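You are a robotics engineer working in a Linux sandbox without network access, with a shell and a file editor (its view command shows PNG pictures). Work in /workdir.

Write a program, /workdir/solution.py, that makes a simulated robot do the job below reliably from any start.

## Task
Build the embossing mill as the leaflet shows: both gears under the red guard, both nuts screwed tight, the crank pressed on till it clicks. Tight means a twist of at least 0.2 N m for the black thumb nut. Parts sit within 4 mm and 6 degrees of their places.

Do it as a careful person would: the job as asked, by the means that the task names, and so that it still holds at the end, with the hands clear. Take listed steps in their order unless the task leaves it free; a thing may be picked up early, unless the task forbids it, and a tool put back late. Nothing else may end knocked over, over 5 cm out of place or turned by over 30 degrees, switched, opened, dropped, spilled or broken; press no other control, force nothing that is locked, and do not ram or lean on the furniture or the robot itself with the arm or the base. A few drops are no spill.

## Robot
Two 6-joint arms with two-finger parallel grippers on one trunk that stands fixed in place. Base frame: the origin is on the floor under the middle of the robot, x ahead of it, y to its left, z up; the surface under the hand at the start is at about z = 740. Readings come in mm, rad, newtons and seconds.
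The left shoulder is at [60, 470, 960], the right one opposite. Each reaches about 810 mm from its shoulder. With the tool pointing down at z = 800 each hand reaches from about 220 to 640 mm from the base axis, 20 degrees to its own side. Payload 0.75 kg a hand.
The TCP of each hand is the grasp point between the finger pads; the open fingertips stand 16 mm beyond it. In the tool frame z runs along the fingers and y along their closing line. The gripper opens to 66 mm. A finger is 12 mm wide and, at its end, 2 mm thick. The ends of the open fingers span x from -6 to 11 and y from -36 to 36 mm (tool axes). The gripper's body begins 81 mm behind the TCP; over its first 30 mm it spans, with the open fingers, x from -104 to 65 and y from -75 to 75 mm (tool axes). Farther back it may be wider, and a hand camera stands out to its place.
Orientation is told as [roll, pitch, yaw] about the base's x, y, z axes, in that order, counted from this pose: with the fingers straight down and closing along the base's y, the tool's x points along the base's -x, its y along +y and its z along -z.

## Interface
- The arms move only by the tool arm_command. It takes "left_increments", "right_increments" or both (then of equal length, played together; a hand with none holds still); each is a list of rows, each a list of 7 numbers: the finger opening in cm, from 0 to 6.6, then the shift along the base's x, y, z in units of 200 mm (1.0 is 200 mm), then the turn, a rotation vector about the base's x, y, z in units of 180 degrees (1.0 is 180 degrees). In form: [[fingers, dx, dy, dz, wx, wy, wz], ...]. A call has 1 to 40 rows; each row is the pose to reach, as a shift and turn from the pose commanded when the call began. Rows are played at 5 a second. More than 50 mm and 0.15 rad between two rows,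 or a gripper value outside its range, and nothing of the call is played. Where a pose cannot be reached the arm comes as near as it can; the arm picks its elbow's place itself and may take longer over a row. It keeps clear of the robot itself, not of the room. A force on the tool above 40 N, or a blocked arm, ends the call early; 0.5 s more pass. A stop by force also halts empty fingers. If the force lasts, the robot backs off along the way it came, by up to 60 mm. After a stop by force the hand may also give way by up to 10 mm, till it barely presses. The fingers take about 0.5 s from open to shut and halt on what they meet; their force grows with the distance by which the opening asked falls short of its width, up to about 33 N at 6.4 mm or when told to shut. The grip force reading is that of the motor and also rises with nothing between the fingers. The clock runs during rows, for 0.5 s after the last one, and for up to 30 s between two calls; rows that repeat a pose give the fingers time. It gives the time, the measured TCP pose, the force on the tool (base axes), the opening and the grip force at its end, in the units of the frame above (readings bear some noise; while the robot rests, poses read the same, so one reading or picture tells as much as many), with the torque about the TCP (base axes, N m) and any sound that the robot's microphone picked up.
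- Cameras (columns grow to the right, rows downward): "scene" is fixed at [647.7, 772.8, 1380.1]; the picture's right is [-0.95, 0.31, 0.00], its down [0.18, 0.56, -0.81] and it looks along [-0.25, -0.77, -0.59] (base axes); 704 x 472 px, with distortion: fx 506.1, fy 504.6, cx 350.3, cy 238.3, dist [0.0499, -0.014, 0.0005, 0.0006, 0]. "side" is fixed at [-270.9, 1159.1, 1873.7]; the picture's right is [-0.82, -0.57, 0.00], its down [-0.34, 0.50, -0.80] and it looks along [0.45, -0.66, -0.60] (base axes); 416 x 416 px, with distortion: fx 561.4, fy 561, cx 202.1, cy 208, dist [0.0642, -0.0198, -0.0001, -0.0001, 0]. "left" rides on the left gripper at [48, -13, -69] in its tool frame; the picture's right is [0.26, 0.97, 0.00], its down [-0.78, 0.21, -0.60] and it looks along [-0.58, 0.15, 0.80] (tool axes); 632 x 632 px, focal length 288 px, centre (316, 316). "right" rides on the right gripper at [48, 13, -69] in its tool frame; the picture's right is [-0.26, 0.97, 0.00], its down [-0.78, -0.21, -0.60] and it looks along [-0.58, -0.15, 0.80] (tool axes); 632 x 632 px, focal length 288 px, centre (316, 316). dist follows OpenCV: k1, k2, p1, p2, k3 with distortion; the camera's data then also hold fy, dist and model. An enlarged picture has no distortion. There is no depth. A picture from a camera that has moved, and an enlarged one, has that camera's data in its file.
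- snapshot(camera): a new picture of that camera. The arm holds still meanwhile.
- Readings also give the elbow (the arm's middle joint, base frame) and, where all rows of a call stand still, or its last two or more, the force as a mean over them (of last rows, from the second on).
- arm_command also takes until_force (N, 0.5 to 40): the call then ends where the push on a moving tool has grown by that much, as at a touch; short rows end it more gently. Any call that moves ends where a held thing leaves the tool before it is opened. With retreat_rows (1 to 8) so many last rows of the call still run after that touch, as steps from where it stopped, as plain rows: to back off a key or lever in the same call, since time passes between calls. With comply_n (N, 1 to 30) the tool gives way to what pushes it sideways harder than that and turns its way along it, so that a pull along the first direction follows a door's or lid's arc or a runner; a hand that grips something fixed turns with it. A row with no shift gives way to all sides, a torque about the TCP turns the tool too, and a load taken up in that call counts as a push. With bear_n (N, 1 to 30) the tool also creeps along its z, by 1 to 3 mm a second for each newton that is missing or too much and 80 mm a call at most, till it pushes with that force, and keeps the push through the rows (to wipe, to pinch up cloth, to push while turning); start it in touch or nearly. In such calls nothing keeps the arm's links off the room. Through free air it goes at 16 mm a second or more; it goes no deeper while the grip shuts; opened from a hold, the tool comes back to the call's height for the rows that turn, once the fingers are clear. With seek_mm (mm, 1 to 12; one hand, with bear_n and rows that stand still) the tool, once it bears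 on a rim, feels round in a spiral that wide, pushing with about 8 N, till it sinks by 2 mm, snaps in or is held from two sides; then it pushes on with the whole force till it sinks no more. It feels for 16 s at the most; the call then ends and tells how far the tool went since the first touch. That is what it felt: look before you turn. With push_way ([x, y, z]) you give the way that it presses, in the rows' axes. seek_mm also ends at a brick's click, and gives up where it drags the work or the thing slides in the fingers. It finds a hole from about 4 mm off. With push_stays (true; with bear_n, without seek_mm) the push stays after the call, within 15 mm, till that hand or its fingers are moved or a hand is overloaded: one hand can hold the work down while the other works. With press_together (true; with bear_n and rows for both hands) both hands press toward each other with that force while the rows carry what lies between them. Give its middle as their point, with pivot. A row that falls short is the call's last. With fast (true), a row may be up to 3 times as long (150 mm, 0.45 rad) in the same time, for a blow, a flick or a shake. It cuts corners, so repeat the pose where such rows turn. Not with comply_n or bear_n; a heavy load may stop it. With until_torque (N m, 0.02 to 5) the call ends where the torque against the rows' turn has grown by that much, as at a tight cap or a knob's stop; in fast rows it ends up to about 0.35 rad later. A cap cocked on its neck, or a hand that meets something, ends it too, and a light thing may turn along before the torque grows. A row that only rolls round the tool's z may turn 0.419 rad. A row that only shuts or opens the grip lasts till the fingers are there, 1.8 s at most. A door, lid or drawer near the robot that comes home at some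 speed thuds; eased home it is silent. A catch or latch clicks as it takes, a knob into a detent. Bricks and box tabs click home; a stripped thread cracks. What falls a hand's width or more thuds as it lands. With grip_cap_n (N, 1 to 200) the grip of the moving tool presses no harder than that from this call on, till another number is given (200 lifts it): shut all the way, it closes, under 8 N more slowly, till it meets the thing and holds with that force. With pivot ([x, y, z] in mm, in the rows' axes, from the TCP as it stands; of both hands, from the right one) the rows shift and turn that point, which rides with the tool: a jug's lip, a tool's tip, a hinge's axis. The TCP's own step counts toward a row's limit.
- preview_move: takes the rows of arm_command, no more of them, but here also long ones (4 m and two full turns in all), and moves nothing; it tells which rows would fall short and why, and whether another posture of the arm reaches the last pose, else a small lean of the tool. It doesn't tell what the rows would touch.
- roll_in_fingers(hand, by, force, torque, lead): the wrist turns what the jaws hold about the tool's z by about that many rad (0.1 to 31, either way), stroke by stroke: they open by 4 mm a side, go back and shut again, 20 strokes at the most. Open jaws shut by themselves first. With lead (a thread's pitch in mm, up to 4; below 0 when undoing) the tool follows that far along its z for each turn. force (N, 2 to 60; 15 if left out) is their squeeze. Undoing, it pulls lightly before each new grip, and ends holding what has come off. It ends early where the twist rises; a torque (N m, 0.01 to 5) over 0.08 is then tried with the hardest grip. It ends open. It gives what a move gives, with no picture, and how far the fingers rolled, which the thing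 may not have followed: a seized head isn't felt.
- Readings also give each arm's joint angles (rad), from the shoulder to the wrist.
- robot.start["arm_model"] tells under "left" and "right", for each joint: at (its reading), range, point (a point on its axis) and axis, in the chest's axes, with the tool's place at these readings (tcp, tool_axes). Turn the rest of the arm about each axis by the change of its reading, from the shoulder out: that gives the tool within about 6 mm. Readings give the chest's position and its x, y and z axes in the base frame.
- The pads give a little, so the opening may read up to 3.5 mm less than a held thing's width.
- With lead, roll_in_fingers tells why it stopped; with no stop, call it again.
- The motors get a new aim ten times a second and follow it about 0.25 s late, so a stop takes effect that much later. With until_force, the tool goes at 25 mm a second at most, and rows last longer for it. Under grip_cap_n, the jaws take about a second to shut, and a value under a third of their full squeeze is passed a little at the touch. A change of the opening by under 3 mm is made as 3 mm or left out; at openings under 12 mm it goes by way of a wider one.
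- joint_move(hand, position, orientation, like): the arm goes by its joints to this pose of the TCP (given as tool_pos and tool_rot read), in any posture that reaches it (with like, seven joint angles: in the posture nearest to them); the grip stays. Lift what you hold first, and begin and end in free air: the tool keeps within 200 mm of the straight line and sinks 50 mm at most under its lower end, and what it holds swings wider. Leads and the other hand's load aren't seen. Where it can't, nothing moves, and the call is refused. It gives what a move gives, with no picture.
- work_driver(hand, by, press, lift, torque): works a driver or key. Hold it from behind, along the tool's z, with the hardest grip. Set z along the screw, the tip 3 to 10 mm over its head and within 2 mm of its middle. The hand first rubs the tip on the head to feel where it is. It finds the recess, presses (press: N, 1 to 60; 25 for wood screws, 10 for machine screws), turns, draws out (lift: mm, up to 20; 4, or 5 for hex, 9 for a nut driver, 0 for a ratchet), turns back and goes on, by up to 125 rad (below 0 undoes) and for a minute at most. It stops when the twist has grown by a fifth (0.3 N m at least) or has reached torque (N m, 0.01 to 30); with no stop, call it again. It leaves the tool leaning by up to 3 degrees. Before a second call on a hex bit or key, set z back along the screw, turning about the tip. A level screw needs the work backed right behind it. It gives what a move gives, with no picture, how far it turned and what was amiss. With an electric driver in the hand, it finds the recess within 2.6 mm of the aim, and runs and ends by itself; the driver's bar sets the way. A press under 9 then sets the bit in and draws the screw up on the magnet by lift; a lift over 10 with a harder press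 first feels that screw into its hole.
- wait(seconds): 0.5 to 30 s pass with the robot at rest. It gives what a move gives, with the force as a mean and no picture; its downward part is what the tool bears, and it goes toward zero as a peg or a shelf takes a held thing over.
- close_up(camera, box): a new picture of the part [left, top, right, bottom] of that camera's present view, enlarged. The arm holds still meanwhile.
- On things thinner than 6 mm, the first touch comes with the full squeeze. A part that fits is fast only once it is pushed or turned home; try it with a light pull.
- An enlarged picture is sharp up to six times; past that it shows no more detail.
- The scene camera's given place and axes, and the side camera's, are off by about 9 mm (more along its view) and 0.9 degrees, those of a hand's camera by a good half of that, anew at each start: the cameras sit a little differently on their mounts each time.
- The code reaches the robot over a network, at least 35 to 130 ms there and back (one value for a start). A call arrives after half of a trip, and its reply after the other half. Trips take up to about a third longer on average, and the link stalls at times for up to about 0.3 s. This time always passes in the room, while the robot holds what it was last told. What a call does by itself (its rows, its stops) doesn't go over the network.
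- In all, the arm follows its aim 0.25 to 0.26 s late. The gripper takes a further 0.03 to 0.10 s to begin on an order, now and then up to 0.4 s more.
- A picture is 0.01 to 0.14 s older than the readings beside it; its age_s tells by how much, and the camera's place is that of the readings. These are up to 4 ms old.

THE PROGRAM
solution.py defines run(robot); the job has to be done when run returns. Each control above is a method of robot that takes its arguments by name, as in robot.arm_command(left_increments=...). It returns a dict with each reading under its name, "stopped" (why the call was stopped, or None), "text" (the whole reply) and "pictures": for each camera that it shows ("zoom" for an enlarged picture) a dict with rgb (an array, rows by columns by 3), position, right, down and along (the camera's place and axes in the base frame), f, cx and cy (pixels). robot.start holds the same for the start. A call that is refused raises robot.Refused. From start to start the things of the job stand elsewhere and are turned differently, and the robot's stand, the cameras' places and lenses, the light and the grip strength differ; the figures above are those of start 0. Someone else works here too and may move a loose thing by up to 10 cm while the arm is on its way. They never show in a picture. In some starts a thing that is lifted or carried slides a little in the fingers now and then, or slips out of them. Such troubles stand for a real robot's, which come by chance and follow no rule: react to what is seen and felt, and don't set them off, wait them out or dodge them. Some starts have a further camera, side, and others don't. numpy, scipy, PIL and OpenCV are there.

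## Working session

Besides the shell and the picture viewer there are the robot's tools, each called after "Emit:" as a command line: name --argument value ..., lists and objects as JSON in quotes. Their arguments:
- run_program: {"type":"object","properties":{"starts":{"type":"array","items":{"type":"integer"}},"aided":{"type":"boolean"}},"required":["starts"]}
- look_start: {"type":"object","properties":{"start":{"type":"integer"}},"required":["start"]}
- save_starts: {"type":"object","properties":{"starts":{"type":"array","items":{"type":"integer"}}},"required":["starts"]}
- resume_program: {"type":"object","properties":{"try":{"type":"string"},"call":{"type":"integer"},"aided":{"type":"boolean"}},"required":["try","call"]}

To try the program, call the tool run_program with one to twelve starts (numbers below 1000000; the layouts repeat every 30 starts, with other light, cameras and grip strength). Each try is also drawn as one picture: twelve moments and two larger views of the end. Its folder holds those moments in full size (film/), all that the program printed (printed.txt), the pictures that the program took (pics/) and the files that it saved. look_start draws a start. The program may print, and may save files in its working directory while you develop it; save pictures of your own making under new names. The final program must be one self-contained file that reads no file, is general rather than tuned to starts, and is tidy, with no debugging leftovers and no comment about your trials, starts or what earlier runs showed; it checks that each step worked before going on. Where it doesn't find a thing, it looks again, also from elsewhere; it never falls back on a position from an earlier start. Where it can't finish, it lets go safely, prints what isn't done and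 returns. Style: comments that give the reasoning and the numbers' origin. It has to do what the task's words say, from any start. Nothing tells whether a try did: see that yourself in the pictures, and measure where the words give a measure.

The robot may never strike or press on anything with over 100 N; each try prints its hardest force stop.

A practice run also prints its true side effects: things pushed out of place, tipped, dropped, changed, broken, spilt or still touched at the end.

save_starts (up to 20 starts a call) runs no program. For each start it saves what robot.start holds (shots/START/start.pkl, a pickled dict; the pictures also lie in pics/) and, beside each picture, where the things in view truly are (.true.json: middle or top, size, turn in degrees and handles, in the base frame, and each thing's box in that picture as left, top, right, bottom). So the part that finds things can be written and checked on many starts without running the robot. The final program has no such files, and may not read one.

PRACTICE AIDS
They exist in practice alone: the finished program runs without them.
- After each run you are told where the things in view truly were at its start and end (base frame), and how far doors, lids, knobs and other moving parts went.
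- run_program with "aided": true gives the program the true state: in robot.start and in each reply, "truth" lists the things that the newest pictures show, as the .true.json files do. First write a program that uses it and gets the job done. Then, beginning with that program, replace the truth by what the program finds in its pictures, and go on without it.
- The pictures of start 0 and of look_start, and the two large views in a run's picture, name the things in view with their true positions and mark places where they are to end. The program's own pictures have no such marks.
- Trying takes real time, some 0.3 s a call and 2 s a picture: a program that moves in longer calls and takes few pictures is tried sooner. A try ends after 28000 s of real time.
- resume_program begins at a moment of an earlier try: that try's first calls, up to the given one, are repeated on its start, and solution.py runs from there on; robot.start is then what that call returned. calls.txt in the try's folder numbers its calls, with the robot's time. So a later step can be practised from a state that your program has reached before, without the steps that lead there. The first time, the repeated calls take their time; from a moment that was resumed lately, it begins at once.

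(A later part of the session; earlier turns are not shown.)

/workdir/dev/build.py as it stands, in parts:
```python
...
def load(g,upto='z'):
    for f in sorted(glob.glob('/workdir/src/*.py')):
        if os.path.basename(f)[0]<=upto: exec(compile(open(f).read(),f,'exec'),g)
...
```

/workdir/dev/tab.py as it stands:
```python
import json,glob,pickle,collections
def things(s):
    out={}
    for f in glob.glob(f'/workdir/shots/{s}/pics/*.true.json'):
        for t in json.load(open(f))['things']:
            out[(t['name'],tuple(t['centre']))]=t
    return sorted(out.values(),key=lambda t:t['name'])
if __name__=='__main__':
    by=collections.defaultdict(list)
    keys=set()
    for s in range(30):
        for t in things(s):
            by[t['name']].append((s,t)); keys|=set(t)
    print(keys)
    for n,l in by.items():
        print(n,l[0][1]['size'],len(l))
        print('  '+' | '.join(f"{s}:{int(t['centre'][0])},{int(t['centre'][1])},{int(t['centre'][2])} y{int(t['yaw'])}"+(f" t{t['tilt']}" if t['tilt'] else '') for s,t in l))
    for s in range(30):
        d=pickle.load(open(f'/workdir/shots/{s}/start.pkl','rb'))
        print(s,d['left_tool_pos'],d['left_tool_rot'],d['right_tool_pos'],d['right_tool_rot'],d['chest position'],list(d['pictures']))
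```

```bash
cd /workdir && cat src/d_vision.py src/e_arm.py dev/lib.py dev/build.py
```

```text
# ----------------------------------------------------------------------------------------
# Pictures: fitting the edges of a shape to one picture. Poses here are in the camera's frame
# (x to the picture's right, y down, z along the view).
# ----------------------------------------------------------------------------------------

class Picture:
    """An undistorted picture with its lens data."""

    def __init__(self, rgb, f, cx, cy):
        self.rgb, self.f = rgb, float(f)
        self.centre = np.array([cx, cy]) - 0.5      # the given centre counts from a pixel's corner
        self.size = np.array(rgb.shape[1::-1])
        self._levels = {}

    def level(self, shrink):
        """The picture made smaller, in logarithms so that edges in dark parts count as well."""
        if shrink not in self._levels:
            image = self.rgb.astype(np.float32)
            if shrink > 1:
                image = cv2.resize(image, None, fx=1 / shrink, fy=1 / shrink, interpolation=cv2.INTER_AREA)
            self._levels[shrink] = np.log(cv2.GaussianBlur(image, (0, 0), 0.8 if shrink == 1 else 0.5) + 25)
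        return self._levels[shrink]

    def project(self, P):
        return P[..., :2] / np.maximum(P[..., 2:], 1.0) * self.f + self.centre

    def rays(self, uv):
        uv = (np.asarray(uv, float) - self.centre) / self.f
        return np.concatenate([uv, np.ones_like(uv[..., :1])], -1)

    def holds(self, uv, border=0):
        return ((uv >= border) & (uv <= self.size - 1 - border)).all(-1)

    def edge_strength(self, uv, normal, reach, shrink):
        """Colour change across each edge sample, at -reach to +reach small pixels from it."""
        steps = np.arange(-reach - 1, reach + 2)[None, :, None]
        line = ((uv + 0.5) / shrink - 0.5)[:, None] + normal[:, None] * steps
        side = (normal[:, ::-1] * (1.5, -1.5))[:, None]
        image = self.level(shrink)
        rows = [cv2.remap(image, (line + k * side).astype(np.float32), None, cv2.INTER_LINEAR,
                          borderMode=cv2.BORDER_REPLICATE) for k in (-1, 0, 1)]
        mean = sum(rows) / 3
        across = np.linalg.norm(mean[:, 2:] - mean[:, :-2], axis=2) / 2
        lengthwise = np.linalg.norm(rows[2] - rows[0], axis=2)[:, 1:-1] / 3
        return across, lengthwise


def outline(shape, T, picture, blockers=()):
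    """The edge samples in view: indices, points in the camera's frame, pixels and normals."""
    index = shape.visible_edges(inv(T)[:3, 3])
    P = apply(T, shape.points[index])
    keep = (P[:, 2] > 15) & picture.holds(picture.project(P), 3)
    for other, place, grow in blockers:
        if keep.any():
            back = inv(place)
            keep[keep] = ~other.hides(apply(back, P[keep]), back[:3, 3], grow)
    along = shape.along[index] @ T[:3, :3].T
    flat = along[:, :2] - P[:, :2] / P[:, 2:] * along[:, 2:]
    keep &= np.linalg.norm(flat, axis=1) > 0.2
    P, flat = P[keep], unit(flat[keep])
    return index[keep], P, picture.project(P), flat[:, ::-1] * (1, -1)


def edge_candidates(picture, uv, normal, reach, shrink):
    """The three clearest edges near each sample: offsets in pixels, and how sure each is."""
    across, lengthwise = picture.edge_strength(uv, normal, reach, shrink)
    left, mid, right = across[:, :-2], across[:, 1:-1], across[:, 2:]
    # 0.03 is the log change per pixel of wood grain and soft shadows; real edges are well above.
    sure = (mid ** 2 - 2 * lengthwise[:, 1:-1] ** 2).clip(0, None) / (mid ** 2 + 0.03 ** 2)
    sure = np.where((mid >= left) & (mid > right), sure * (0.6 + 0.4 * mid / (mid.max(1, keepdims=True) + 1e-9)), 0)
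    offset = np.arange(-reach + 1, reach) + ((left - right) / np.minimum(2 * (left - 2 * mid + right), -1e-9)).clip(-1, 1)
    best = np.argsort(-sure, axis=1)[:, :3]
    return np.take_along_axis(offset, best, 1) * shrink, np.take_along_axis(sure, best, 1)


class Fit:
    """A pose found in a picture: `info` is what the picture alone tells (inverse covariance)."""

    def __init__(self, T, info, score, count):
        self.T, self.info, self.score, self.count = T, info, score, count


def fit_edges(shape, T, picture, prior, cov, blockers=(), reach_mm=3.0):
    """Moves the shape from T till its edges lie on the picture's, held lightly to `prior`."""
    scale = picture.f / max(apply(T, shape.middle)[2], 30.0)
    held = np.linalg.inv(cov)
    finest = max(1.0, 0.12 * scale)
    sigma = max(reach_mm * scale / 2, finest)
    fit = Fit(T, np.zeros((6, 6)), 0.0, 0)
    last = 0
    while last < 2:
        last += sigma <= finest
        shrink = 4 if sigma > 10 else 2 if sigma > 4 or scale > 9 else 1
        index, P, uv, normal = outline(shape, T, picture, blockers)
        if len(index) < 8:
            return Fit(T, np.zeros((6, 6)), 0.0, 0)
        offset, sure = edge_candidates(picture, uv, normal, int(2.5 * sigma / shrink) + 3, shrink)
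        push = np.c_[normal, -(normal * P[:, :2]).sum(1) / P[:, 2]] * (picture.f / P[:, 2:])
        J = np.c_[push, np.cross(P - T[:3, 3], push)]
        start, d = change(prior, T), np.zeros(6)
        for _ in range(4):
            miss = offset - (J @ d)[:, None]
            near = sure * np.exp(-0.5 * (miss / sigma) ** 2)
            weight = near * near.max(1, keepdims=True) / (near.sum(1, keepdims=True) + 1e-9)
            # Neighbouring samples err alike, so each counts as a third of one.
            weight = weight / (3 * sigma ** 2)
            info = (J * weight.sum(1)[:, None]).T @ J
            d = np.linalg.solve(info + held, J.T @ (weight * offset).sum(1) - held @ start)
        T = nudge(T, d)
        fit = Fit(T, info, float(near.max(1).mean()), len(index))
        sigma = max(sigma * 0.6, finest)
    return fit


class EdgeMap:
    """For each pixel of a part of a picture, how well an edge of each of 12 directions fits."""

    def __init__(self, picture, centre, half, shrink):
        self.shrink = shrink
        n = int(half / shrink) + 1
        self.corner = np.round((centre + 0.5) / shrink - 0.5).astype(int) - n
        M = np.float32([[1, 0, -self.corner[0]], [0, 1, -self.corner[1]]])
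        image = cv2.warpAffine(picture.level(shrink), M, (2 * n + 1, 2 * n + 1), borderMode=cv2.BORDER_REPLICATE)
        gx, gy = (cv2.Scharr(image, -1, *d) / 32 for d in ((1, 0), (0, 1)))
        xx, yy, xy = (gx * gx).sum(2), (gy * gy).sum(2), (gx * gy).sum(2)
        angle = np.arctan2(2 * xy, xx - yy)
        energy = np.hypot(xx - yy, 2 * xy)
        crest = energy / (cv2.dilate(energy, np.ones((3, 3))) + 1e-9)
        strength = energy / (energy + 0.045 ** 2) * crest
        self.maps = np.empty((12,) + energy.shape, np.float32)
        for k in range(12):
            match = strength * np.exp(5 * (np.cos(angle - k * np.pi / 6) - 1))
            self.maps[k] = cv2.GaussianBlur(cv2.dilate(match, np.ones((2, 2))), (0, 0), 0.8)
        self.maps -= 0.5 * self.maps.mean(0)

    def scan(self, uv, normal, reach):
        """Mean fit of the samples for every shift up to `reach` small pixels."""
        cell = np.round((uv + 0.5) / self.shrink).astype(int) - self.corner - reach
        turn = np.round(np.arctan2(normal[:, 1], normal[:, 0]) * 12 / np.pi).astype(int) % 12
        windows = np.lib.stride_tricks.sliding_window_view(self.maps, (2 * reach + 1,) * 2, (1, 2))
        ok = ((cell >= 0) & (cell < windows.shape[1])).all(1)
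        return windows[turn[ok], cell[ok, 1], cell[ok, 0]].sum(0) / max(len(uv), 1)


def search(shape, guesses, picture, reach_mm, blockers=(), keep=3):
    """Slides each guessed pose over the picture; gives the best few as (match, pose)."""
    middle = np.mean([apply(T, shape.middle) for T in guesses], 0)
    scale = picture.f / max(middle[2], 30.0)
    # The shape is matched at about 25 to 50 small pixels from its middle to its rim.
    shrink = int(np.clip(round(scale * min(shape.radius / 24, 1.6)), 1, 8))
    reach = int(reach_mm * scale / shrink) + 1
    edges = EdgeMap(picture, picture.project(middle), min((1.5 * shape.radius + reach_mm + 8) * scale, 900), shrink)
    found = []
    for T in guesses:
        _, _, uv, normal = outline(shape, T, picture, blockers)
        if len(uv) < 8:
            continue
        thin = slice(None, None, len(uv) // 130 + 1)
        match = edges.scan(uv[thin], normal[thin], reach)
        v, u = np.unravel_index(match.argmax(), match.shape)
        at = apply(T, shape.middle)
        R = rot_exp(np.cross(unit(at), unit(picture.rays(picture.project(at) + np.array([u - reach, v - reach]) * shrink))))
        found.append((float(match[v, u]), pose(R=R) @ T))
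    return sorted(found, key=lambda m: -m[0])[:keep]
# ----------------------------------------------------------------------------------------
# One arm: its linkage, what its readings get wrong, and its moves.
# ----------------------------------------------------------------------------------------

REAL_JOINTS = [0, 1, 3, 4, 5, 6]            # the third of the seven readings is a fixed joint
UPPER_ARM = np.array([59.5, 0, 300.0])      # link lengths as in robot.start["arm_model"]
FOREARM, HAND_LENGTH = 300.0, 199.8
DOWN = np.diag([-1.0, 1.0, -1.0])           # the tool's axes at roll, pitch and yaw 0


class Linkage:
    def __init__(self, name, start):
        model = start['arm_model'][name]
        self.sign = -1 if name == 'left' else 1
        self.shoulder = np.add(start['chest position'], model['point'][1]).round()
        self.low, self.high = np.array(model['range'])[REAL_JOINTS].T

    def frames(self, q):
        """The tool's pose, with each joint's axis and a point on it."""
        s = self.sign
        R1 = rot_z(s * q[0])
        R2 = R1 @ rot_y(q[1])
        R3 = R2 @ rot_y(q[2])
        R4 = R3 @ rot_z(s * q[3])
        R6 = R4 @ rot_y(q[4]) @ rot_z(s * q[5])
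        elbow = self.shoulder + R2 @ UPPER_ARM
        wrist = elbow + FOREARM * R3[:, 2]
        axes = np.array([s * UP, R1[:, 1], R1[:, 1], s * R3[:, 2], R4[:, 1], s * R6[:, 2]])
        points = np.array([self.shoulder, self.shoulder, elbow, wrist, wrist, wrist])
        return pose(wrist + HAND_LENGTH * R6[:, 2], R6), axes, points

    def forward(self, q):
        return self.frames(q)[0]

    def jacobian(self, q):
        T, axes, points = self.frames(q)
        return np.c_[np.cross(axes, T[:3, 3] - points), axes].T

    def inverse(self, T):
        """Joint angles (elbow up) for one pose or a stack of them; nan where it is too far."""
        R, w = T[..., :3, :3], T[..., :3, 3] - HAND_LENGTH * T[..., :3, 2] - self.shoulder
        upper, offset = norm(UPPER_ARM), np.arctan2(UPPER_ARM[0], UPPER_ARM[2])
        cosine = ((w * w).sum(-1) - upper ** 2 - FOREARM ** 2) / (2 * upper * FOREARM)
        bend = np.arccos(np.where(abs(cosine) <= 1, cosine, np.nan))
        heading = np.arctan2(w[..., 1], w[..., 0])
        lift = (np.arctan2(np.hypot(w[..., 0], w[..., 1]), w[..., 2]) - offset
                - np.arctan2(FOREARM * np.sin(bend), upper + FOREARM * np.cos(bend)))
        pitch = lift + bend + offset
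        c, s = np.cos(heading), np.sin(heading)
        forearm = np.stack([np.stack([c * np.cos(pitch), s * np.cos(pitch), -np.sin(pitch)], -1),
                            np.stack([-s, c, 0 * c], -1),
                            np.stack([c * np.sin(pitch), s * np.sin(pitch), np.cos(pitch)], -1)], -2)
        M = forearm @ R
        return np.stack([self.sign * heading, lift, bend + offset, self.sign * np.arctan2(M[..., 1, 2], M[..., 0, 2]),
                         np.arccos(M[..., 2, 2].clip(-1, 1)), self.sign * np.arctan2(M[..., 2, 1], -M[..., 2, 0])], -1)
import os
os.environ['OPENBLAS_NUM_THREADS']='1'
import sys,json,pickle,glob,time
sys.path.insert(0,'/workdir/dev')
import build; build.load(globals())
from mont import mont
from tab import things
np.set_printoptions(suppress=True,linewidth=200,precision=2)
def loadpic(f):
    j=json.load(open(f[:-4]+'.json')); p=Picture(cv2.imread(f)[:,:,::-1].copy(),j['f'],j['cx'],j['cy'])
    p.C=pose(j['position'],Rotation.from_matrix(np.c_[j['right'],j['down'],j['along']]).as_matrix()); p.name=f
    return p
def draw(p,items,up=1,img=None):
    img=cv2.resize(np.ascontiguousarray(p.rgb[:,:,::-1]),None,fx=up,fy=up) if img is None else img
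    for it in items:
        shape,T=it[:2]; bl=it[2] if len(it)>2 else (); col=it[3] if len(it)>3 else (0,255,0)
        _,_,uv,n=outline(shape,T,p,bl)
        for a,b in zip((uv+.5)*up-.5,n):
            t=np.array([b[1],-b[0]])*1.5*up
            cv2.line(img,tuple(np.round((a-t)*16).astype(int)),tuple(np.round((a+t)*16).astype(int)),col,1,cv2.LINE_AA,4)
    return img
import glob,os,sys
def source(upto='z'):
    return '\n\n'.join(open(f).read() for f in sorted(glob.glob('/workdir/src/*.py')) if os.path.basename(f)[0]<=upto)
def load(g,upto='z'):
    for f in sorted(glob.glob('/workdir/src/*.py')):
        if os.path.basename(f)[0]<=upto: exec(compile(open(f).read(),f,'exec'),g)
if __name__=='__main__':
    s=source()
    if len(sys.argv)>1: s+='\n\n'+open(sys.argv[1]).read()
    open('/workdir/solution.py','w').write(s); compile(s,'solution.py','exec')
```

```bash
cd /workdir && cat dev/x_cal.py dev/x_step.py dev/cal2.py dev/cal5.py dev/mock.py dev/tab.py dev/mont.py dev/kin.py; ls shots/0 shots/0/pics; cat shots/0/pics/*scene*.true.json | head -c 3000
```

```text
import os,pickle,sys
sys.path.insert(0,'/workdir/dev')
from tab import things
def run(robot):
    s=int(os.getcwd().split('start')[-1]); t=[t for t in things(s%30) if 'base' in t['name']][0]; c=np.array(t['centre'])
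    rng=np.random.default_rng(s); log=[]
    L={h:Linkage(h,robot.start) for h in('left','right')}; aim={}
    home={'left':pose([330,380,1050],DOWN),'right':pose([330,-380,1050],DOWN)}
    for h in L:
        robot.joint_move(hand=h,position=list(home[h][:3,3]),orientation=[0,0,0]); aim[h]=L[h].inverse(home[h])
    def go(h,qb,small=False):
        qa=aim[h]; C=L[h].forward(qa); n=int(max(np.abs(qb-qa).sum()/.25,2))+1; rows=[]
        for t in np.arange(1,n+1)/n:
            d=change(C,L[h].forward(qa+(qb-qa)*np.sin(t*np.pi/2))); rows.append([6.6,*(d[:3]/200),*(d[3:]/np.pi)])
        r=robot.arm_command(**{h+'_increments':rows+rows[-1:]},fast=not small); aim[h]=qb
        if r['stopped']: print(r['stopped'])
        log.append(dict(h=h,c=qb,q=np.array(r[h+'_joint angles'])[REAL_JOINTS],f=r[h+'_wrist_force'],t=r[h+'_wrist_torque']))
    def shot(h):
        M=pose([48,-13*-L[h].sign,-69],np.c_[unit([13*-L[h].sign,48,0]),np.cross(unit([-.58,-.15*L[h].sign,.8]),unit([13*-L[h].sign,48,0])),unit([-.58,-.15*L[h].sign,.8])])
        P=apply(inv(L[h].forward(log[-1]['q'])@M),c); uv=P[:2]/P[2]*288+316; w=min(125/P[2]*288+15,315); uv=uv.clip(w,632-w)
        p=robot.close_up(camera=h,box=[int(v) for v in(*(uv-w),*(uv+w))])['pictures']['zoom']; log[-1]['pic']={k:v for k,v in p.items() if k!='rgb'}
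    for h in L:
        poses=[]
        while len(poses)<34:
            R=rot_exp(np.r_[rng.normal(0,.4,2),0])@rot_z(rng.uniform(-np.pi,np.pi))@DOWN
            T=pose(c+rng.uniform([-260,-220,80],[100,220,190]),R); q=L[h].inverse(T)
            if np.isnan(q).any() or q[2]<.55 or not .4<q[4]<2.1 or abs(q[5])>2.9 or abs(q[3])>1.3 or R[2,2]>-.65 or not 260<T[0,3]<600: continue
            P=apply(inv(T),c)-[48,0,-69]; al=unit([-.58,0,.8]); v=unit(P)
            if v@unit([-.35,0,.93])<np.cos(.42) or norm(P)<200: continue
            if apply(T,PALM.corners)[:,2].min()<890 or apply(T,PALM.corners)[:,0].max()>680: continue
            poses.append(q)
        while poses:
            k=int(np.argmin([np.abs(q-aim[h]).sum() for q in poses])); q=poses.pop(k)
            mid=L[h].forward((q+aim[h])/2)
            if mid[2,3]<885:
                m=L[h].inverse(shifted(mid,UP*(900-mid[2,3])))
                if not np.isnan(m).any(): go(h,m)
            go(h,q); shot(h)
            if len(poses)%2:
                q2=q+rng.choice([-1,1],6)*[.02,0,.03,.03,.03,.03]+[0,-.05,0,0,0,0]; go(h,q2,True); shot(h)
                q3=2*q-q2; q3[1]=q[1]; q3[2]=q[2]-.01; go(h,q3,True); shot(h)
        go(h,L[h].inverse(shifted(L[h].forward(aim[h]),UP*40)) if not np.isnan(L[h].inverse(shifted(L[h].forward(aim[h]),UP*40))).any() else aim[h]); go(h,L[h].inverse(home[h]))
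    pickle.dump(log,open('log.pkl','wb'))
import os,pickle,sys
sys.path.insert(0,'/workdir/dev')
from tab import things
def run(robot):
    s=int(os.getcwd().split('start')[-1]); t=[t for t in things(s%30) if 'base' in t['name']][0]; c=np.array(t['centre'])
    log=[]; h='left'; L=Linkage(h,robot.start)
    robot.joint_move(hand='right',position=[330,-380,1050],orientation=[0,0,0])
    p=np.array([c[0]-50,c[1]+40,900.]); robot.joint_move(hand=h,position=list(p+[0,0,40]),orientation=[0,0,0])
    def go(d,n=1,hold=0,pic=True):
        r=robot.arm_command(left_increments=[[6.6,*(np.array(d)*(i+1)/n/200),0,0,0] for i in range(n)]+[[6.6,*(np.array(d)/200),0,0,0]]*hold)
        log.append(dict(h=h,d=d,q=np.array(r[h+'_joint angles'])[REAL_JOINTS],p=r[h+'_tool_pos'],f=r[h+'_wrist_force'],clock=r['clock']))
        if pic: z=robot.close_up(camera=h,box=[166,126,466,426])['pictures']['zoom']; log[-1]['pic']=1
    go([0,0,-40],4)
    if s==8:
        for i in range(4): go([0,0,0])
        for i in range(12): go([0,0,-.4])
        for i in range(16): go([.4,.4,0])
        for i in range(16): go([-.4,-.4,0])
        for i in range(6): go([0,0,30],3,pic=False); go([0,0,-30],3)
    else:
        for i in range(16): go([.5,-.5,0])
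        for i in range(30): go([-.7,.7,0])
        for i in range(6): go([0,0,30],3,pic=False); go([0,0,-30],6,hold=3)
    pickle.dump(log,open('log.pkl','wb'))
from lib import *
from scipy.optimize import least_squares
st=pickle.load(open('/workdir/shots/0/start.pkl','rb')); L={h:Linkage(h,st) for h in('left','right')}
def grav(l,q):
    T,ax,pt=l.frames(q); el,wr=pt[2],pt[3]
    ms=[(.8,l.shoulder*.35+el*.65,1),(.32,el*.7+wr*.3,2),(.41,el*.3+wr*.7,3),(.115,wr+T[:3,2]*45,4),(.6,apply(T,[-8,0,-110]),5)]
    return np.array([sum(np.cross(p-pt[j],[0,0,-9.81*m])@ax[j] for m,p,k in ms if k>=j) for j in range(6)])/1000
def data(s,h):
    B,log=pickle.load(open(f'/tmp/cal{s}.pkl','rb')); return B,[l for l in log if l['h']==h and l.get('score',0)>.6]
if __name__=='__main__':
  for s in(8,0,17,25):
    for h in L:
        B,D=data(s,h); l=L[h]
        E=np.array([change(l.forward(d['q']),B@inv(d['X'])) for d in D]); print(s,h,len(D),'raw mean',E.mean(0)*[1,1,1,57,57,57],'sd',E.std(0)*[1,1,1,57,57,57])
        Q=np.array([l.inverse(B@inv(d['X']))-d['q'] for d in D]); print('   dq mean',np.nanmean(Q,0)*1000,'sd',np.nanstd(Q,0)*1000)
        G=np.array([grav(l,d['q']) for d in D]); e=np.array([d['q']-d['c'] for d in D]); e=e-e.mean(0)
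        def res(x,mode):
            r=[]
            for d,g,ee in zip(D,G,e):
                q=d['q']+x[:6]
                if 'g' in mode: q=q+x[6:12]*g
                if 'e' in mode: q=q+x[24:30]*ee
                if 's' in mode: q=q+x[30:36]*np.tanh(g/[1,1,1,.05,.05,.02])
                T=l.forward(q)
                if 'T' in mode: T=T@nudge(np.eye(4),x[12:18])
                Bm=nudge(B,x[18:24]) if 'B' in mode else B
                r.append(change(Bm,T@d['X'])*[1,1,1,200,200,200])
            return np.r_[np.ravel(r),x*1e-2]
        for mode in('','g','gB','gTB','gTBe','gTBs'):
            r=least_squares(res,np.zeros(36),args=(mode,),x_scale='jac',max_nfev=6); R=r.fun[:-36].reshape(-1,6); x=r.x
            print('  ',mode.ljust(5),R.std(0)*[1,1,1,.286,.286,.286],*(['off',np.round(x[:6]*1000),'g',np.round(x[6:12]*1000)] if mode in('gB','gTB') else []),*(['T',np.round(x[12:18]*[1,1,1,57,57,57],1),'B',np.round(x[18:24]*[1,1,1,57,57,57],1)] if mode=='gTB' else ['e',x[24:30]] if 'e' in mode else ['s',x[30:]*1000] if 's' in mode else []))
    if s==0: break
from cal2 import *
from cal3 import gn
for s in(8,0,17,25):
    for h in L:
        B,D=data(s,h); l=L[h]; out=[]
        for tilt in(0,1):
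            def res(x):
                W=pose(l.shoulder)@nudge(np.eye(4),np.r_[x[6:9],x[9:11]*tilt,0])@pose(-l.shoulder); 
                return np.r_[np.ravel([change(B@inv(d['X']),W@l.forward(d['q']+x[:6]))*[1,1,1,200,200,200] for d in D]),x*1e-2]
            x,r=gn(res,11,2); print(s,h[0],r[:-11].reshape(-1,6).std(0)*[1,1,1,.286,.286,.286],np.round(x[:6]*1000),np.round(x[6:9],1),np.round(x[9:]*1000))
E=[]
for s in(8,0,17,25):
    _,log=pickle.load(open(f'/tmp/cal{s}.pkl','rb'))
    for h in L:
        D=[d for d in log if d['h']==h]
        for a,b in zip(D,D[1:]): E.append(np.r_[b['q']-b['c'],b['q']-a['q'],grav(L[h],b['q']),b['q'],s*2+(h=='left'),b['c']-a['c']])
E=np.array(E); np.save('/tmp/E.npy',E)
for j in range(6):
  for sg in(1,-1):
    m=(E[:,6+j]*sg>.006); e=E[m,j]*1000; g=E[m,12+j]; A=np.c_[np.ones(m.sum()),g,np.minimum(abs(E[m,25+j]),.3)]; x=np.linalg.lstsq(A,e,rcond=None)[0]
    r=e-A@x; print(j,sg,m.sum(),'g',np.percentile(g,[0,100]),'fit',x,'sd',round(r.std(),2),'per arm',np.array([r[E[m,24]==k].mean() for k in np.unique(E[:,24])]))
import sys,os,pickle,numpy as np
s=sys.argv[1]; os.makedirs(f'/tmp/m_start{s}',exist_ok=True); os.chdir(f'/tmp/m_start{s}'); sys.path.insert(0,'/workdir')
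import solution as S
class R:
    class Refused(Exception): pass
    start=pickle.load(open(f'/workdir/shots/{s}/start.pkl','rb')); n=0
    L={h:S.Linkage(h,start) for h,start in(('left',start),('right',start))}; T={}
    def rep(s):
        r=dict(s.start)
        for h,T in s.T.items(): r[h+'_joint angles']=list(np.insert(s.L[h].inverse(T),2,0))
        return r
    def joint_move(s,hand,position,orientation,**k): s.T[hand]=S.pose(position,S.Rotation.from_euler('xyz',orientation).as_matrix()@S.DOWN); return s.rep()
    def arm_command(s,fast=False,**k):
        for h in s.L:
            rows=k.get(h+'_increments')
            if rows:
                assert len(rows)<=40; P=s.T[h]; s.n+=len(rows)+2.5
                for r in rows:
                    N=S.nudge(s.T[h],np.r_[np.array(r[1:4])*200,np.array(r[4:])*np.pi]); d=S.change(P,N); P=N
                    assert S.norm(d[:3])<=50*(3 if fast else 1) and S.norm(d[3:])<=.15*(3 if fast else 1),d
                s.T[h]=P
        return s.rep()
    def close_up(s,camera,box): return dict(pictures=dict(zoom=s.start['pictures'][camera]))
    def snapshot(s,camera): return s.rep()
    def wait(s,seconds): return s.rep()
r=R(); S.run(r); print('ok sim s',r.n/5)
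import json,glob,pickle,collections
def things(s):
    out={}
    for f in glob.glob(f'/workdir/shots/{s}/pics/*.true.json'):
        for t in json.load(open(f))['things']:
            out[(t['name'],tuple(t['centre']))]=t
    return sorted(out.values(),key=lambda t:t['name'])
if __name__=='__main__':
    by=collections.defaultdict(list)
    keys=set()
    for s in range(30):
        for t in things(s):
            by[t['name']].append((s,t)); keys|=set(t)
    print(keys)
    for n,l in by.items():
        print(n,l[0][1]['size'],len(l))
        print('  '+' | '.join(f"{s}:{int(t['centre'][0])},{int(t['centre'][1])},{int(t['centre'][2])} y{int(t['yaw'])}"+(f" t{t['tilt']}" if t['tilt'] else '') for s,t in l))
    for s in range(30):
        d=pickle.load(open(f'/workdir/shots/{s}/start.pkl','rb'))
        print(s,d['left_tool_pos'],d['left_tool_rot'],d['right_tool_pos'],d['right_tool_rot'],d['chest position'],list(d['pictures']))
import cv2,numpy as np,sys,glob
def mont(ims,cols,size,out='/tmp/a.png',labels=None):
    o=[]
    for k,i in enumerate(ims):
        if isinstance(i,str): lab=i.split('/')[-1][:-4]; i=cv2.imread(i)
        else: lab=str(k)
        if labels: lab=labels[k]
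        s=size/max(i.shape[:2]); i=cv2.resize(i,None,fx=s,fy=s,interpolation=cv2.INTER_AREA)
        i=cv2.copyMakeBorder(i,0,size-i.shape[0],0,size-i.shape[1],0); cv2.putText(i,lab,(3,15),0,.5,(0,255,255),1); o.append(i)
    while len(o)%cols: o.append(np.zeros_like(o[0]))
    cv2.imwrite(out,np.vstack([np.hstack(o[k:k+cols]) for k in range(0,len(o),cols)]))
if __name__=='__main__': mont(sys.argv[3:],int(sys.argv[1]),int(sys.argv[2]))
import numpy as np
from scipy.spatial.transform import Rotation as Rot
R0=np.diag([-1.,1,-1])
def pose(p,R):
    T=np.eye(4);T[:3,:3]=R;T[:3,3]=p;return T
def read(r,h): return pose(r[h+'_tool_pos'],Rot.from_euler('xyz',r[h+'_tool_rot']).as_matrix()@R0)
J=[0,1,3,4,5,6]
def rv(v): return Rot.from_rotvec(v).as_matrix()
class Arm:
    def __init__(s,start,h):
        m=start['arm_model'][h]
        s.at=np.array(m['at'])[J]; s.pt=np.array(m['point'])[J]+[0,0,960]; a=np.array(m['axis'])[J]; s.ax=a/np.linalg.norm(a,axis=1)[:,None]
        s.rng=np.array(m['range'])[J]
        s.T=pose(np.array(m['tcp'])+[0,0,960],Rot.from_matrix(np.array(m['tool_axes']).T).as_matrix())
    def fk(s,q,jac=False):
        T=np.eye(4);A=[];P=[]
        for i in range(6):
            A.append(T[:3,:3]@s.ax[i]);P.append(T[:3,:3]@s.pt[i]+T[:3,3])
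            R=rv(s.ax[i]*(q[i]-s.at[i])); T=T@pose(s.pt[i]-R@s.pt[i],R)
        T=T@s.T
        if jac: return T,np.array([np.r_[np.cross(a,T[:3,3]-p),a] for a,p in zip(A,P)]).T
        return T
    def ik(s,T,q):
        q=np.array(q,float)
        for i in range(20):
            C,Jm=s.fk(q,True)
            e=np.r_[T[:3,3]-C[:3,3],Rot.from_matrix(T[:3,:3]@C[:3,:3].T).as_rotvec()]
            q+=np.linalg.solve(Jm,e)
        return q

def rx(a): c,s=np.cos(a),np.sin(a); return np.array([[1,0,0],[0,c,-s],[0,s,c]])
def ry(a): c,s=np.cos(a),np.sin(a); return np.array([[c,0,s],[0,1,0],[-s,0,c]])
def rz(a): c,s=np.cos(a),np.sin(a); return np.array([[c,-s,0],[s,c,0],[0,0,1]])
def logr(R): return Rot.from_matrix(R).as_rotvec()
def lookat(h,target,dist,az,el,roll=0):
    """tool pose whose camera looks at target; az = direction of view, el below horizontal"""
    s=1 if h=='left' else -1
    al=np.array([-48,13*s,69.]);al/=np.linalg.norm(al); ri=np.array([13*s,48,0.]);ri/=np.linalg.norm(ri)
    C=pose([48,-13*s,-69],np.c_[ri,np.cross(al,ri),al])
    a=np.array([np.cos(az)*np.cos(el),np.sin(az)*np.cos(el),-np.sin(el)]); r=np.array([-np.sin(az),np.cos(az),0])
    return pose(np.array(target)-a*dist,np.c_[r,np.cross(a,r),a])@np.linalg.inv(C)
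SH={'left':np.array([60,470,960.]),'right':np.array([60,-470,960.])}
SG={'left':-1,'right':1}
LO=np.array([-3.054,-1.815,0.035,-3.054,-1.833,-3.054]);HI=np.array([3.054,1.222,3.107,3.054,2.199,3.054])
def fk(h,q):
    s=SG[h];R1=rz(s*q[0]);R2=R1@ry(q[1]);R3=R2@ry(q[2]);R=R3@rz(s*q[3])@ry(q[4])@rz(s*q[5])
    return pose(SH[h]+R2@[59.5,0,300]+R3[:,2]*300+R[:,2]*199.8,R)
def ik(h,T):
    s=SG[h];w=T[:3,3]-T[:3,2]*199.8-SH[h];a=np.arctan2(w[1],w[0]);r=np.hypot(w[0],w[1]);L=np.hypot(59.5,300);o=np.arctan2(59.5,300)
    c=(w@w-L*L-300**2)/(2*L*300)
    if abs(c)>1: return None
    b=np.arccos(c);q2=np.arctan2(r,w[2])-np.arctan2(300*np.sin(b),L+300*np.cos(b))-o;q3=b+o
    M=(rz(a)@ry(q2+q3)).T@T[:3,:3]
    q=np.array([s*a,q2,q3,s*np.arctan2(M[1,2],M[0,2]),np.arccos(M[2,2]),s*np.arctan2(M[2,1],-M[2,0])])
    return q if (q>LO).all() and (q<HI).all() else None
shots/0:
pics
start.pkl

shots/0/pics:
000_left.json
000_left.png
000_left.true.json
000_right.json
000_right.png
000_right.true.json
000_scene.json
000_scene.png
000_scene.true.json
000_side.json
000_side.png
000_side.true.json
{"time_s": 0.0, "things": [{"name": "mill base", "centre": [494.0, 2.0, 798.0], "size": [148.0, 144.0, 116.0], "yaw": -119.0, "tilt": 0, "foot_top_z": [740.0, 856.0], "box": [267, 202, 356, 297]}, {"name": "bronze bearing", "centre": [295.0, 151.0, 747.0], "size": [21.0, 30.0, 14.0], "yaw": -53.0, "tilt": 0, "foot_top_z": [740.0, 754.0], "box": [431, 282, 449, 301]}, {"name": "bronze bearing", "centre": [556.0, 299.0, 755.0], "size": [21.0, 30.0, 14.0], "yaw": 61.0, "tilt": 0, "foot_top_z": [748.0, 762.0], "box": [311, 379, 330, 394]}, {"name": "black spacer bearing", "centre": [460.0, 300.0, 763.0], "size": [21.0, 30.0, 31.0], "yaw": -48.0, "tilt": 0, "foot_top_z": [748.0, 779.0], "box": [374, 354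, 395, 387]}, {"name": "black spacer bearing", "centre": [553.0, 247.0, 763.0], "size": [21.0, 30.0, 31.0], "yaw": 152.0, "tilt": 0, "foot_top_z": [748.0, 779.0], "box": [306, 344, 325, 374]}, {"name": "white top bearing", "centre": [343.0, 201.0, 749.0], "size": [21.0, 30.0, 18.0], "yaw": -89.0, "tilt": 0, "foot_top_z": [740.0, 758.0], "box": [416, 306, 438, 325]}, {"name": "white top bearing", "centre": [636.0, 158.0, 757.0], "size": [21.0, 30.0, 18.0], "yaw": -129.0, "tilt": 0, "foot_top_z": [748.0, 766.0], "box": [241, 324, 264, 344]}, {"name": "plain steel roller", "centre": [427.0, -254.0, 769.0], "size": [30.0, 30.0, 122.0], "yaw": 165.0, "tilt": 90, "foot_top_z": [752.0, 786.0], "box": [305, 173, 321, 207]}, {"name": "engraved brass roller", "centre": [489.0, -280.0, 769.0], "size": [30.0, 30.0, 140.0], "yaw": 165.0, "tilt": 90, "foot_top_z": [752.0, 786.0], "box": [276, 170, 293, 208]}, {"name": "top plate", "centre": [578.0, -285.0, 760.0], "size": [108.0, 50.0, 8.0], "yaw": -105.0, "tilt": 0, "foot_top_z": [756.0, 764.0], "box": [234, 181, 261, 209]}, {"name": "feed table", "centre": [632.0, 356.0, 778.0], "size": [58.0, 44.0, 60.0], "yaw": -89.0, "tilt": 0, "foot_top_z": [748.0, 808.0], "box": [255, 392, 298, 446]}, {"name": "feed table", "centre": [633.0, 261.0, 778.0], "size": [58.0, 44.0, 60.0], "yaw": -89.0, "tilt": 0, "foot_top_z": [748.0, 808.0], "box": [244, 342, 282, 389]}, {"name": "gear guard", "centre": [562.0, 371.0, 797.0], "size": [19.0, 50.0, 99.0], "yaw": 109.0, "tilt": 0, "foot_top_z": [748.0, 847.0], "box": [310, 375, 352, 451]}, {"name": "black thumb nut", "centre": [447.0, 395.0, 755.0], "size": [26.0, 26.0, 14.0], "yaw": -108.0, "tilt": 0, "foot_top_z": [748.0, 762.0], "box": [408, 414, 428, 435]}, {"name": "black thumb nut", "centre": [585.0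, 157.0, 755.0], "size": [26.0, 26.0, 14.0], "yaw": -58.0, "tilt": 0, "foot_top_z": [748.0, 762.0], "box": [276, 319, 292, 334]}, {"name": "crank", "centre": [543.0, -411.0, 758.0], "size": [68.0, 20.0, 62.0], "yaw": -15.0, "tilt": 90, "foot_top_z": [748.0, 768.0], "box": [241, 161, 268, 178]}]}
```

View /workdir/start0/pics/000_scene.png

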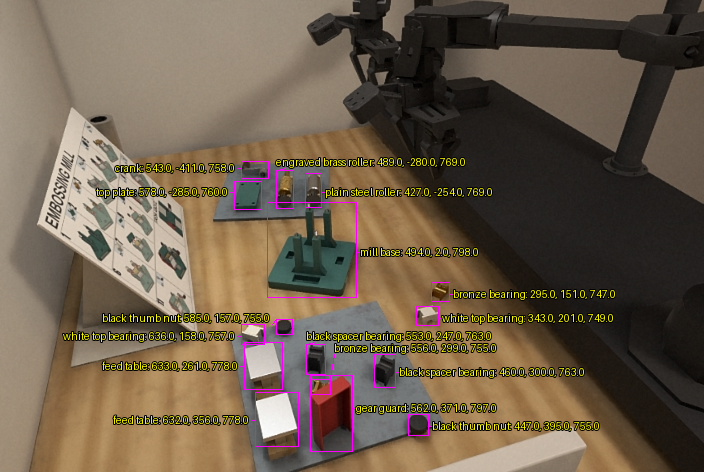

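View /workdir/start0/pics/000_left.png

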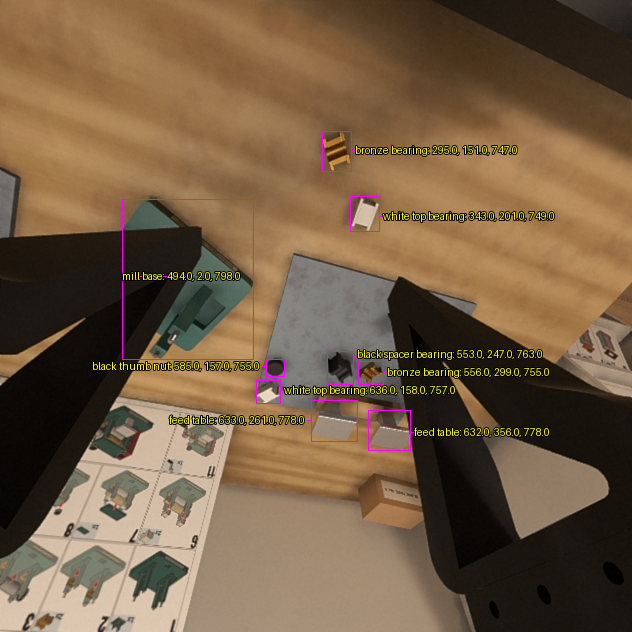

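```bash
cd /workdir && cat dev/cal1.py dev/ff2.py | head -80; cat runs/011_start8/pics/001_zoom.json; ls runs/006_start0; head -c 2500 runs/006_start0/printed.txt; python3 - <<'E'
import pickle
d=pickle.load(open('/workdir/shots/0/start.pkl','rb'))
print(d.keys()); print({k:v for k,v in d['pictures']['left'].items() if k!='rgb'})
E
```

```text
from lib import *
import kin
out={}
for s in map(int,sys.argv[1:]):
    d=pickle.load(open(f'/workdir/shots/{s}/start.pkl','rb')); log=pickle.load(open(f'/workdir/runs/010_start{s}/log.pkl','rb'))
    t=[t for t in things(s) if 'base' in t['name']][0]; B=pose([*t['centre'][:2],740],rot_z(t['yaw']*DEG))@pose([10,0,0])
    fv=dict(pickle.load(open('/tmp/fv.pkl','rb'))[1]); M={h:inv(fv[f'/workdir/shots/{s}/pics/000_{h}.png']) for h in('left','right')}
    L={h:Linkage(h,d) for h in M}; S=SHAPES['base']; sc=[]
    for l,f in zip([l for l in log if 'pic' in l],sorted(glob.glob(f'/workdir/runs/010_start{s}/pics/*zoom.png'))):
        p=loadpic(f); h=l['h']; F=L[h].forward(l['q']); R=inv(p.C)@(F@M[h])  
        # the zoom camera is the hand camera turned toward the box
        d0=d['pictures'][h]; N=Rotation.from_matrix((inv(kin.read(d,h))@pose(d0['position'],np.c_[d0['right'],d0['down'],d0['along']]))[:3,:3]).as_matrix()
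        Z=pose(R=(F[:3,:3]@N).T@p.C[:3,:3]); l['Z']=Z; l['cxy']=(p.centre,p.f)
        if abs(rot_log(Z[:3,:3])).max()<.01: Z=np.eye(4)
        Mz=M[h]@Z; T=inv(F@Mz)@B; bl=[(FINGERS[k],inv(Mz)@pose([0,k*33,0]),1.) for k in(1,-1)]
        m=search(S,[nudge(T,np.r_[unit(T[:3,3])*z,T[:3,2]*a*DEG]) for a in(-4,0,4) for z in(-10,0,10)],p,30,bl)
        if not m: continue
        fit=max([fit_edges(S,T,p,T,spread(10,5),bl,reach_mm=5) for _,T in m],key=lambda f:f.score)
        l.update(X=Mz@fit.T,score=fit.score,count=fit.count,info=turned(Mz[:3,:3])@fit.info@turned(Mz[:3,:3]).T,file=f); sc.append(fit.score)
    print(s,np.percentile(sc,[0,10,50,100]),[ (np.round(rot_log(l['Z'][:3,:3])*57,1),l['cxy']) for l in log if 'Z' in l][:3])
    pickle.dump((B,log),open(f'/tmp/cal{s}.pkl','wb'))
from ff import *
S=Wire(segs(par,66))
def cal(S,p,T0):
    m=search(S,[nudge(T0,np.r_[x,y,z,0,0,0]) for z in range(-18,19,3) for x in(-8,0,8) for y in (-8,0,8)],p,5,keep=4)
    return max([fit_edges(S,T,p,T0,spread(6,.6),reach_mm=2) for _,T in m],key=lambda f:f.score)
P=[]
for s in range(30):
    d=pickle.load(open(f'/workdir/shots/{s}/start.pkl','rb'))
    for h in('left','right'):
        p=loadpic(f'/workdir/shots/{s}/pics/000_{h}.png'); M=inv(kin.read(d,h))@p.C; M[:3,3]=[48,-13 if h=='left' else 13,-69]; P.append([p,inv(M),None,66])
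f11=sorted(glob.glob('/workdir/runs/008_start11/pics/*left.png'))[1:]
names=list(par); p0=dict(par)
for outer in range(3):
    S=Wire(segs(par,66)); sc=[]
    for v in P: f=cal(S,v[0],v[1]); v[2]=f.T; sc.append(f.score)
    print(np.round(np.percentile(sc,[0,10,50,100]),2))
    extra={22:[(loadpic(f),g) for f,g in zip(f11,(66.1,39.9,20.1))]}
    for it in range(4):
        n=len(names); H=np.eye(n)/3**2; H[1,1]=H[2,2]=1/.1**2; g=H@np.array([p0[k]-par[k] for k in names]); back=[]
        for i,(p,T0,T,_) in enumerate(P):
            A=np.linalg.inv(spread(5,.5)); C=change(inv(T0),inv(T)); b=-A@change(T0,T); B=np.zeros((6,n))
            for p,gap in [(p,66)]+extra.get(i,[])*3:
                S=Wire(segs(par,gap)); D=[]
                for k in names:
                    q=dict(par); q[k]+=.001; dc=(np.array(segs(q,gap)).reshape(-1,3)-S.corners)/.001; D.append(dc[S.ends[:,0]]*(1-S.share)+dc[S.ends[:,1]]*S.share)
                D=np.array(D); idx,X,uv,nr=outline(S,T,p); s=[4,2.5,1.5,1.2][it]
                if gap<30: k=S.points[idx,1]>0; idx,X,uv,nr=idx[k],X[k],uv[k],nr[k]
                off,sure=edge_candidates(p,uv,nr,int(2.5*s)+3,1); near=sure*np.exp(-.5*(off/s)**2); k=near.argmax(1); w=near.max(1)/4; r=off[np.arange(len(k)),k]
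                push=np.c_[nr,-(nr*X[:,:2]).sum(1)/X[:,2]]*(p.f/X[:,2:]); Jp=np.c_[push,np.cross(X-T[:3,3],push)]; Js=np.einsum('knd,nd->nk',D[:,idx],push@T[:3,:3])
                A=A+(Jp*w[:,None]).T@Jp; B+=(Jp*w[:,None]).T@Js; b+=Jp.T@(w*r); H+=(Js*w[:,None]).T@Js; g+=Js.T@(w*r)
            Ai=np.linalg.inv(A); H-=B.T@Ai@B; g-=B.T@Ai@b; back.append((Ai,B,b))
        d=np.linalg.solve(H,g)
        for k,x in zip(names,d): par[k]+=x
        for v,(Ai,B,b) in zip(P,back): v[2]=nudge(v[2],Ai@(b-B@d))
    print({k:round(float(par[k]),3) for k in names})
E=np.array([change(v[1],v[2]) for v in P])*[1,1,1,57,57,57]; E2=np.array([change(inv(v[1]),inv(v[2])) for v in P])[:,:3]
print(E[::2].mean(0),E[1::2].mean(0),E.std(0),np.abs(E).max(0),E2.mean(0),E2.std(0)); print(np.sqrt(np.diag(np.linalg.inv(H))))
pickle.dump((par,[(v[0].name,v[2]) for v in P]),open('/tmp/fv.pkl','wb'))
S=Wire(segs(par,66)); mont([draw(P[i][0],[(S,P[i][2])]) for i in np.argsort(sc)[:2]]+[draw(p,[(Wire(segs(par,g)),P[22][2])]) for p,g in extra[22][1:]],2,632)
calls.txt
film
film.png
log.pkl
pics
printed.txt
solution.py
1.1 1.6868925094604492 [398.8, 198.6, 947.7] [0.009, 0.007, -0.002]
2.4 1.796525001525879 [398.6, -199.3, 933.7] [-0.028, 0.031, 0.002]
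10:46:33 107.98422360420227
dict_keys(['stopped', 'text', 'clock', 'left_tool_pos', 'left_tool_rot', 'left_wrist_force', 'left_wrist_torque', 'left_finger_gap', 'left_gripper_force', 'left_joint angles', 'left_elbow', 'right_tool_pos', 'right_tool_rot', 'right_wrist_force', 'right_wrist_torque', 'right_finger_gap', 'right_gripper_force', 'right_joint angles', 'right_elbow', 'chest position', 'chest axes', 'pictures', 'arm_model'])
{'position': array([ 288.4,  103.6, 1075.4]), 'right': array([-0.2537,  0.9671,  0.0141]), 'down': array([0.781 , 0.1962, 0.593 ]), 'along': array([ 0.5707,  0.1615, -0.8051]), 'f': 288.4, 'cx': 316.0, 'cy': 316.0, 'age_s': 0.043}cat: runs/011_start8/pics/001_zoom.json: No such file or directory
```

```bash
cd /workdir && python3 dev/mont.py 4 480 $(for s in 1 3 7 12 13 16 19 20 22 24 26 29; do echo shots/$s/pics/000_scene.png; done) && python3 - <<'E'
import cv2,numpy as np
i=cv2.imread('/tmp/a.png'); cv2.imwrite('/tmp/a.png',np.vstack([i[k*480:k*480+325] for k in range(3)]))
E
```

```text
(no output)
```

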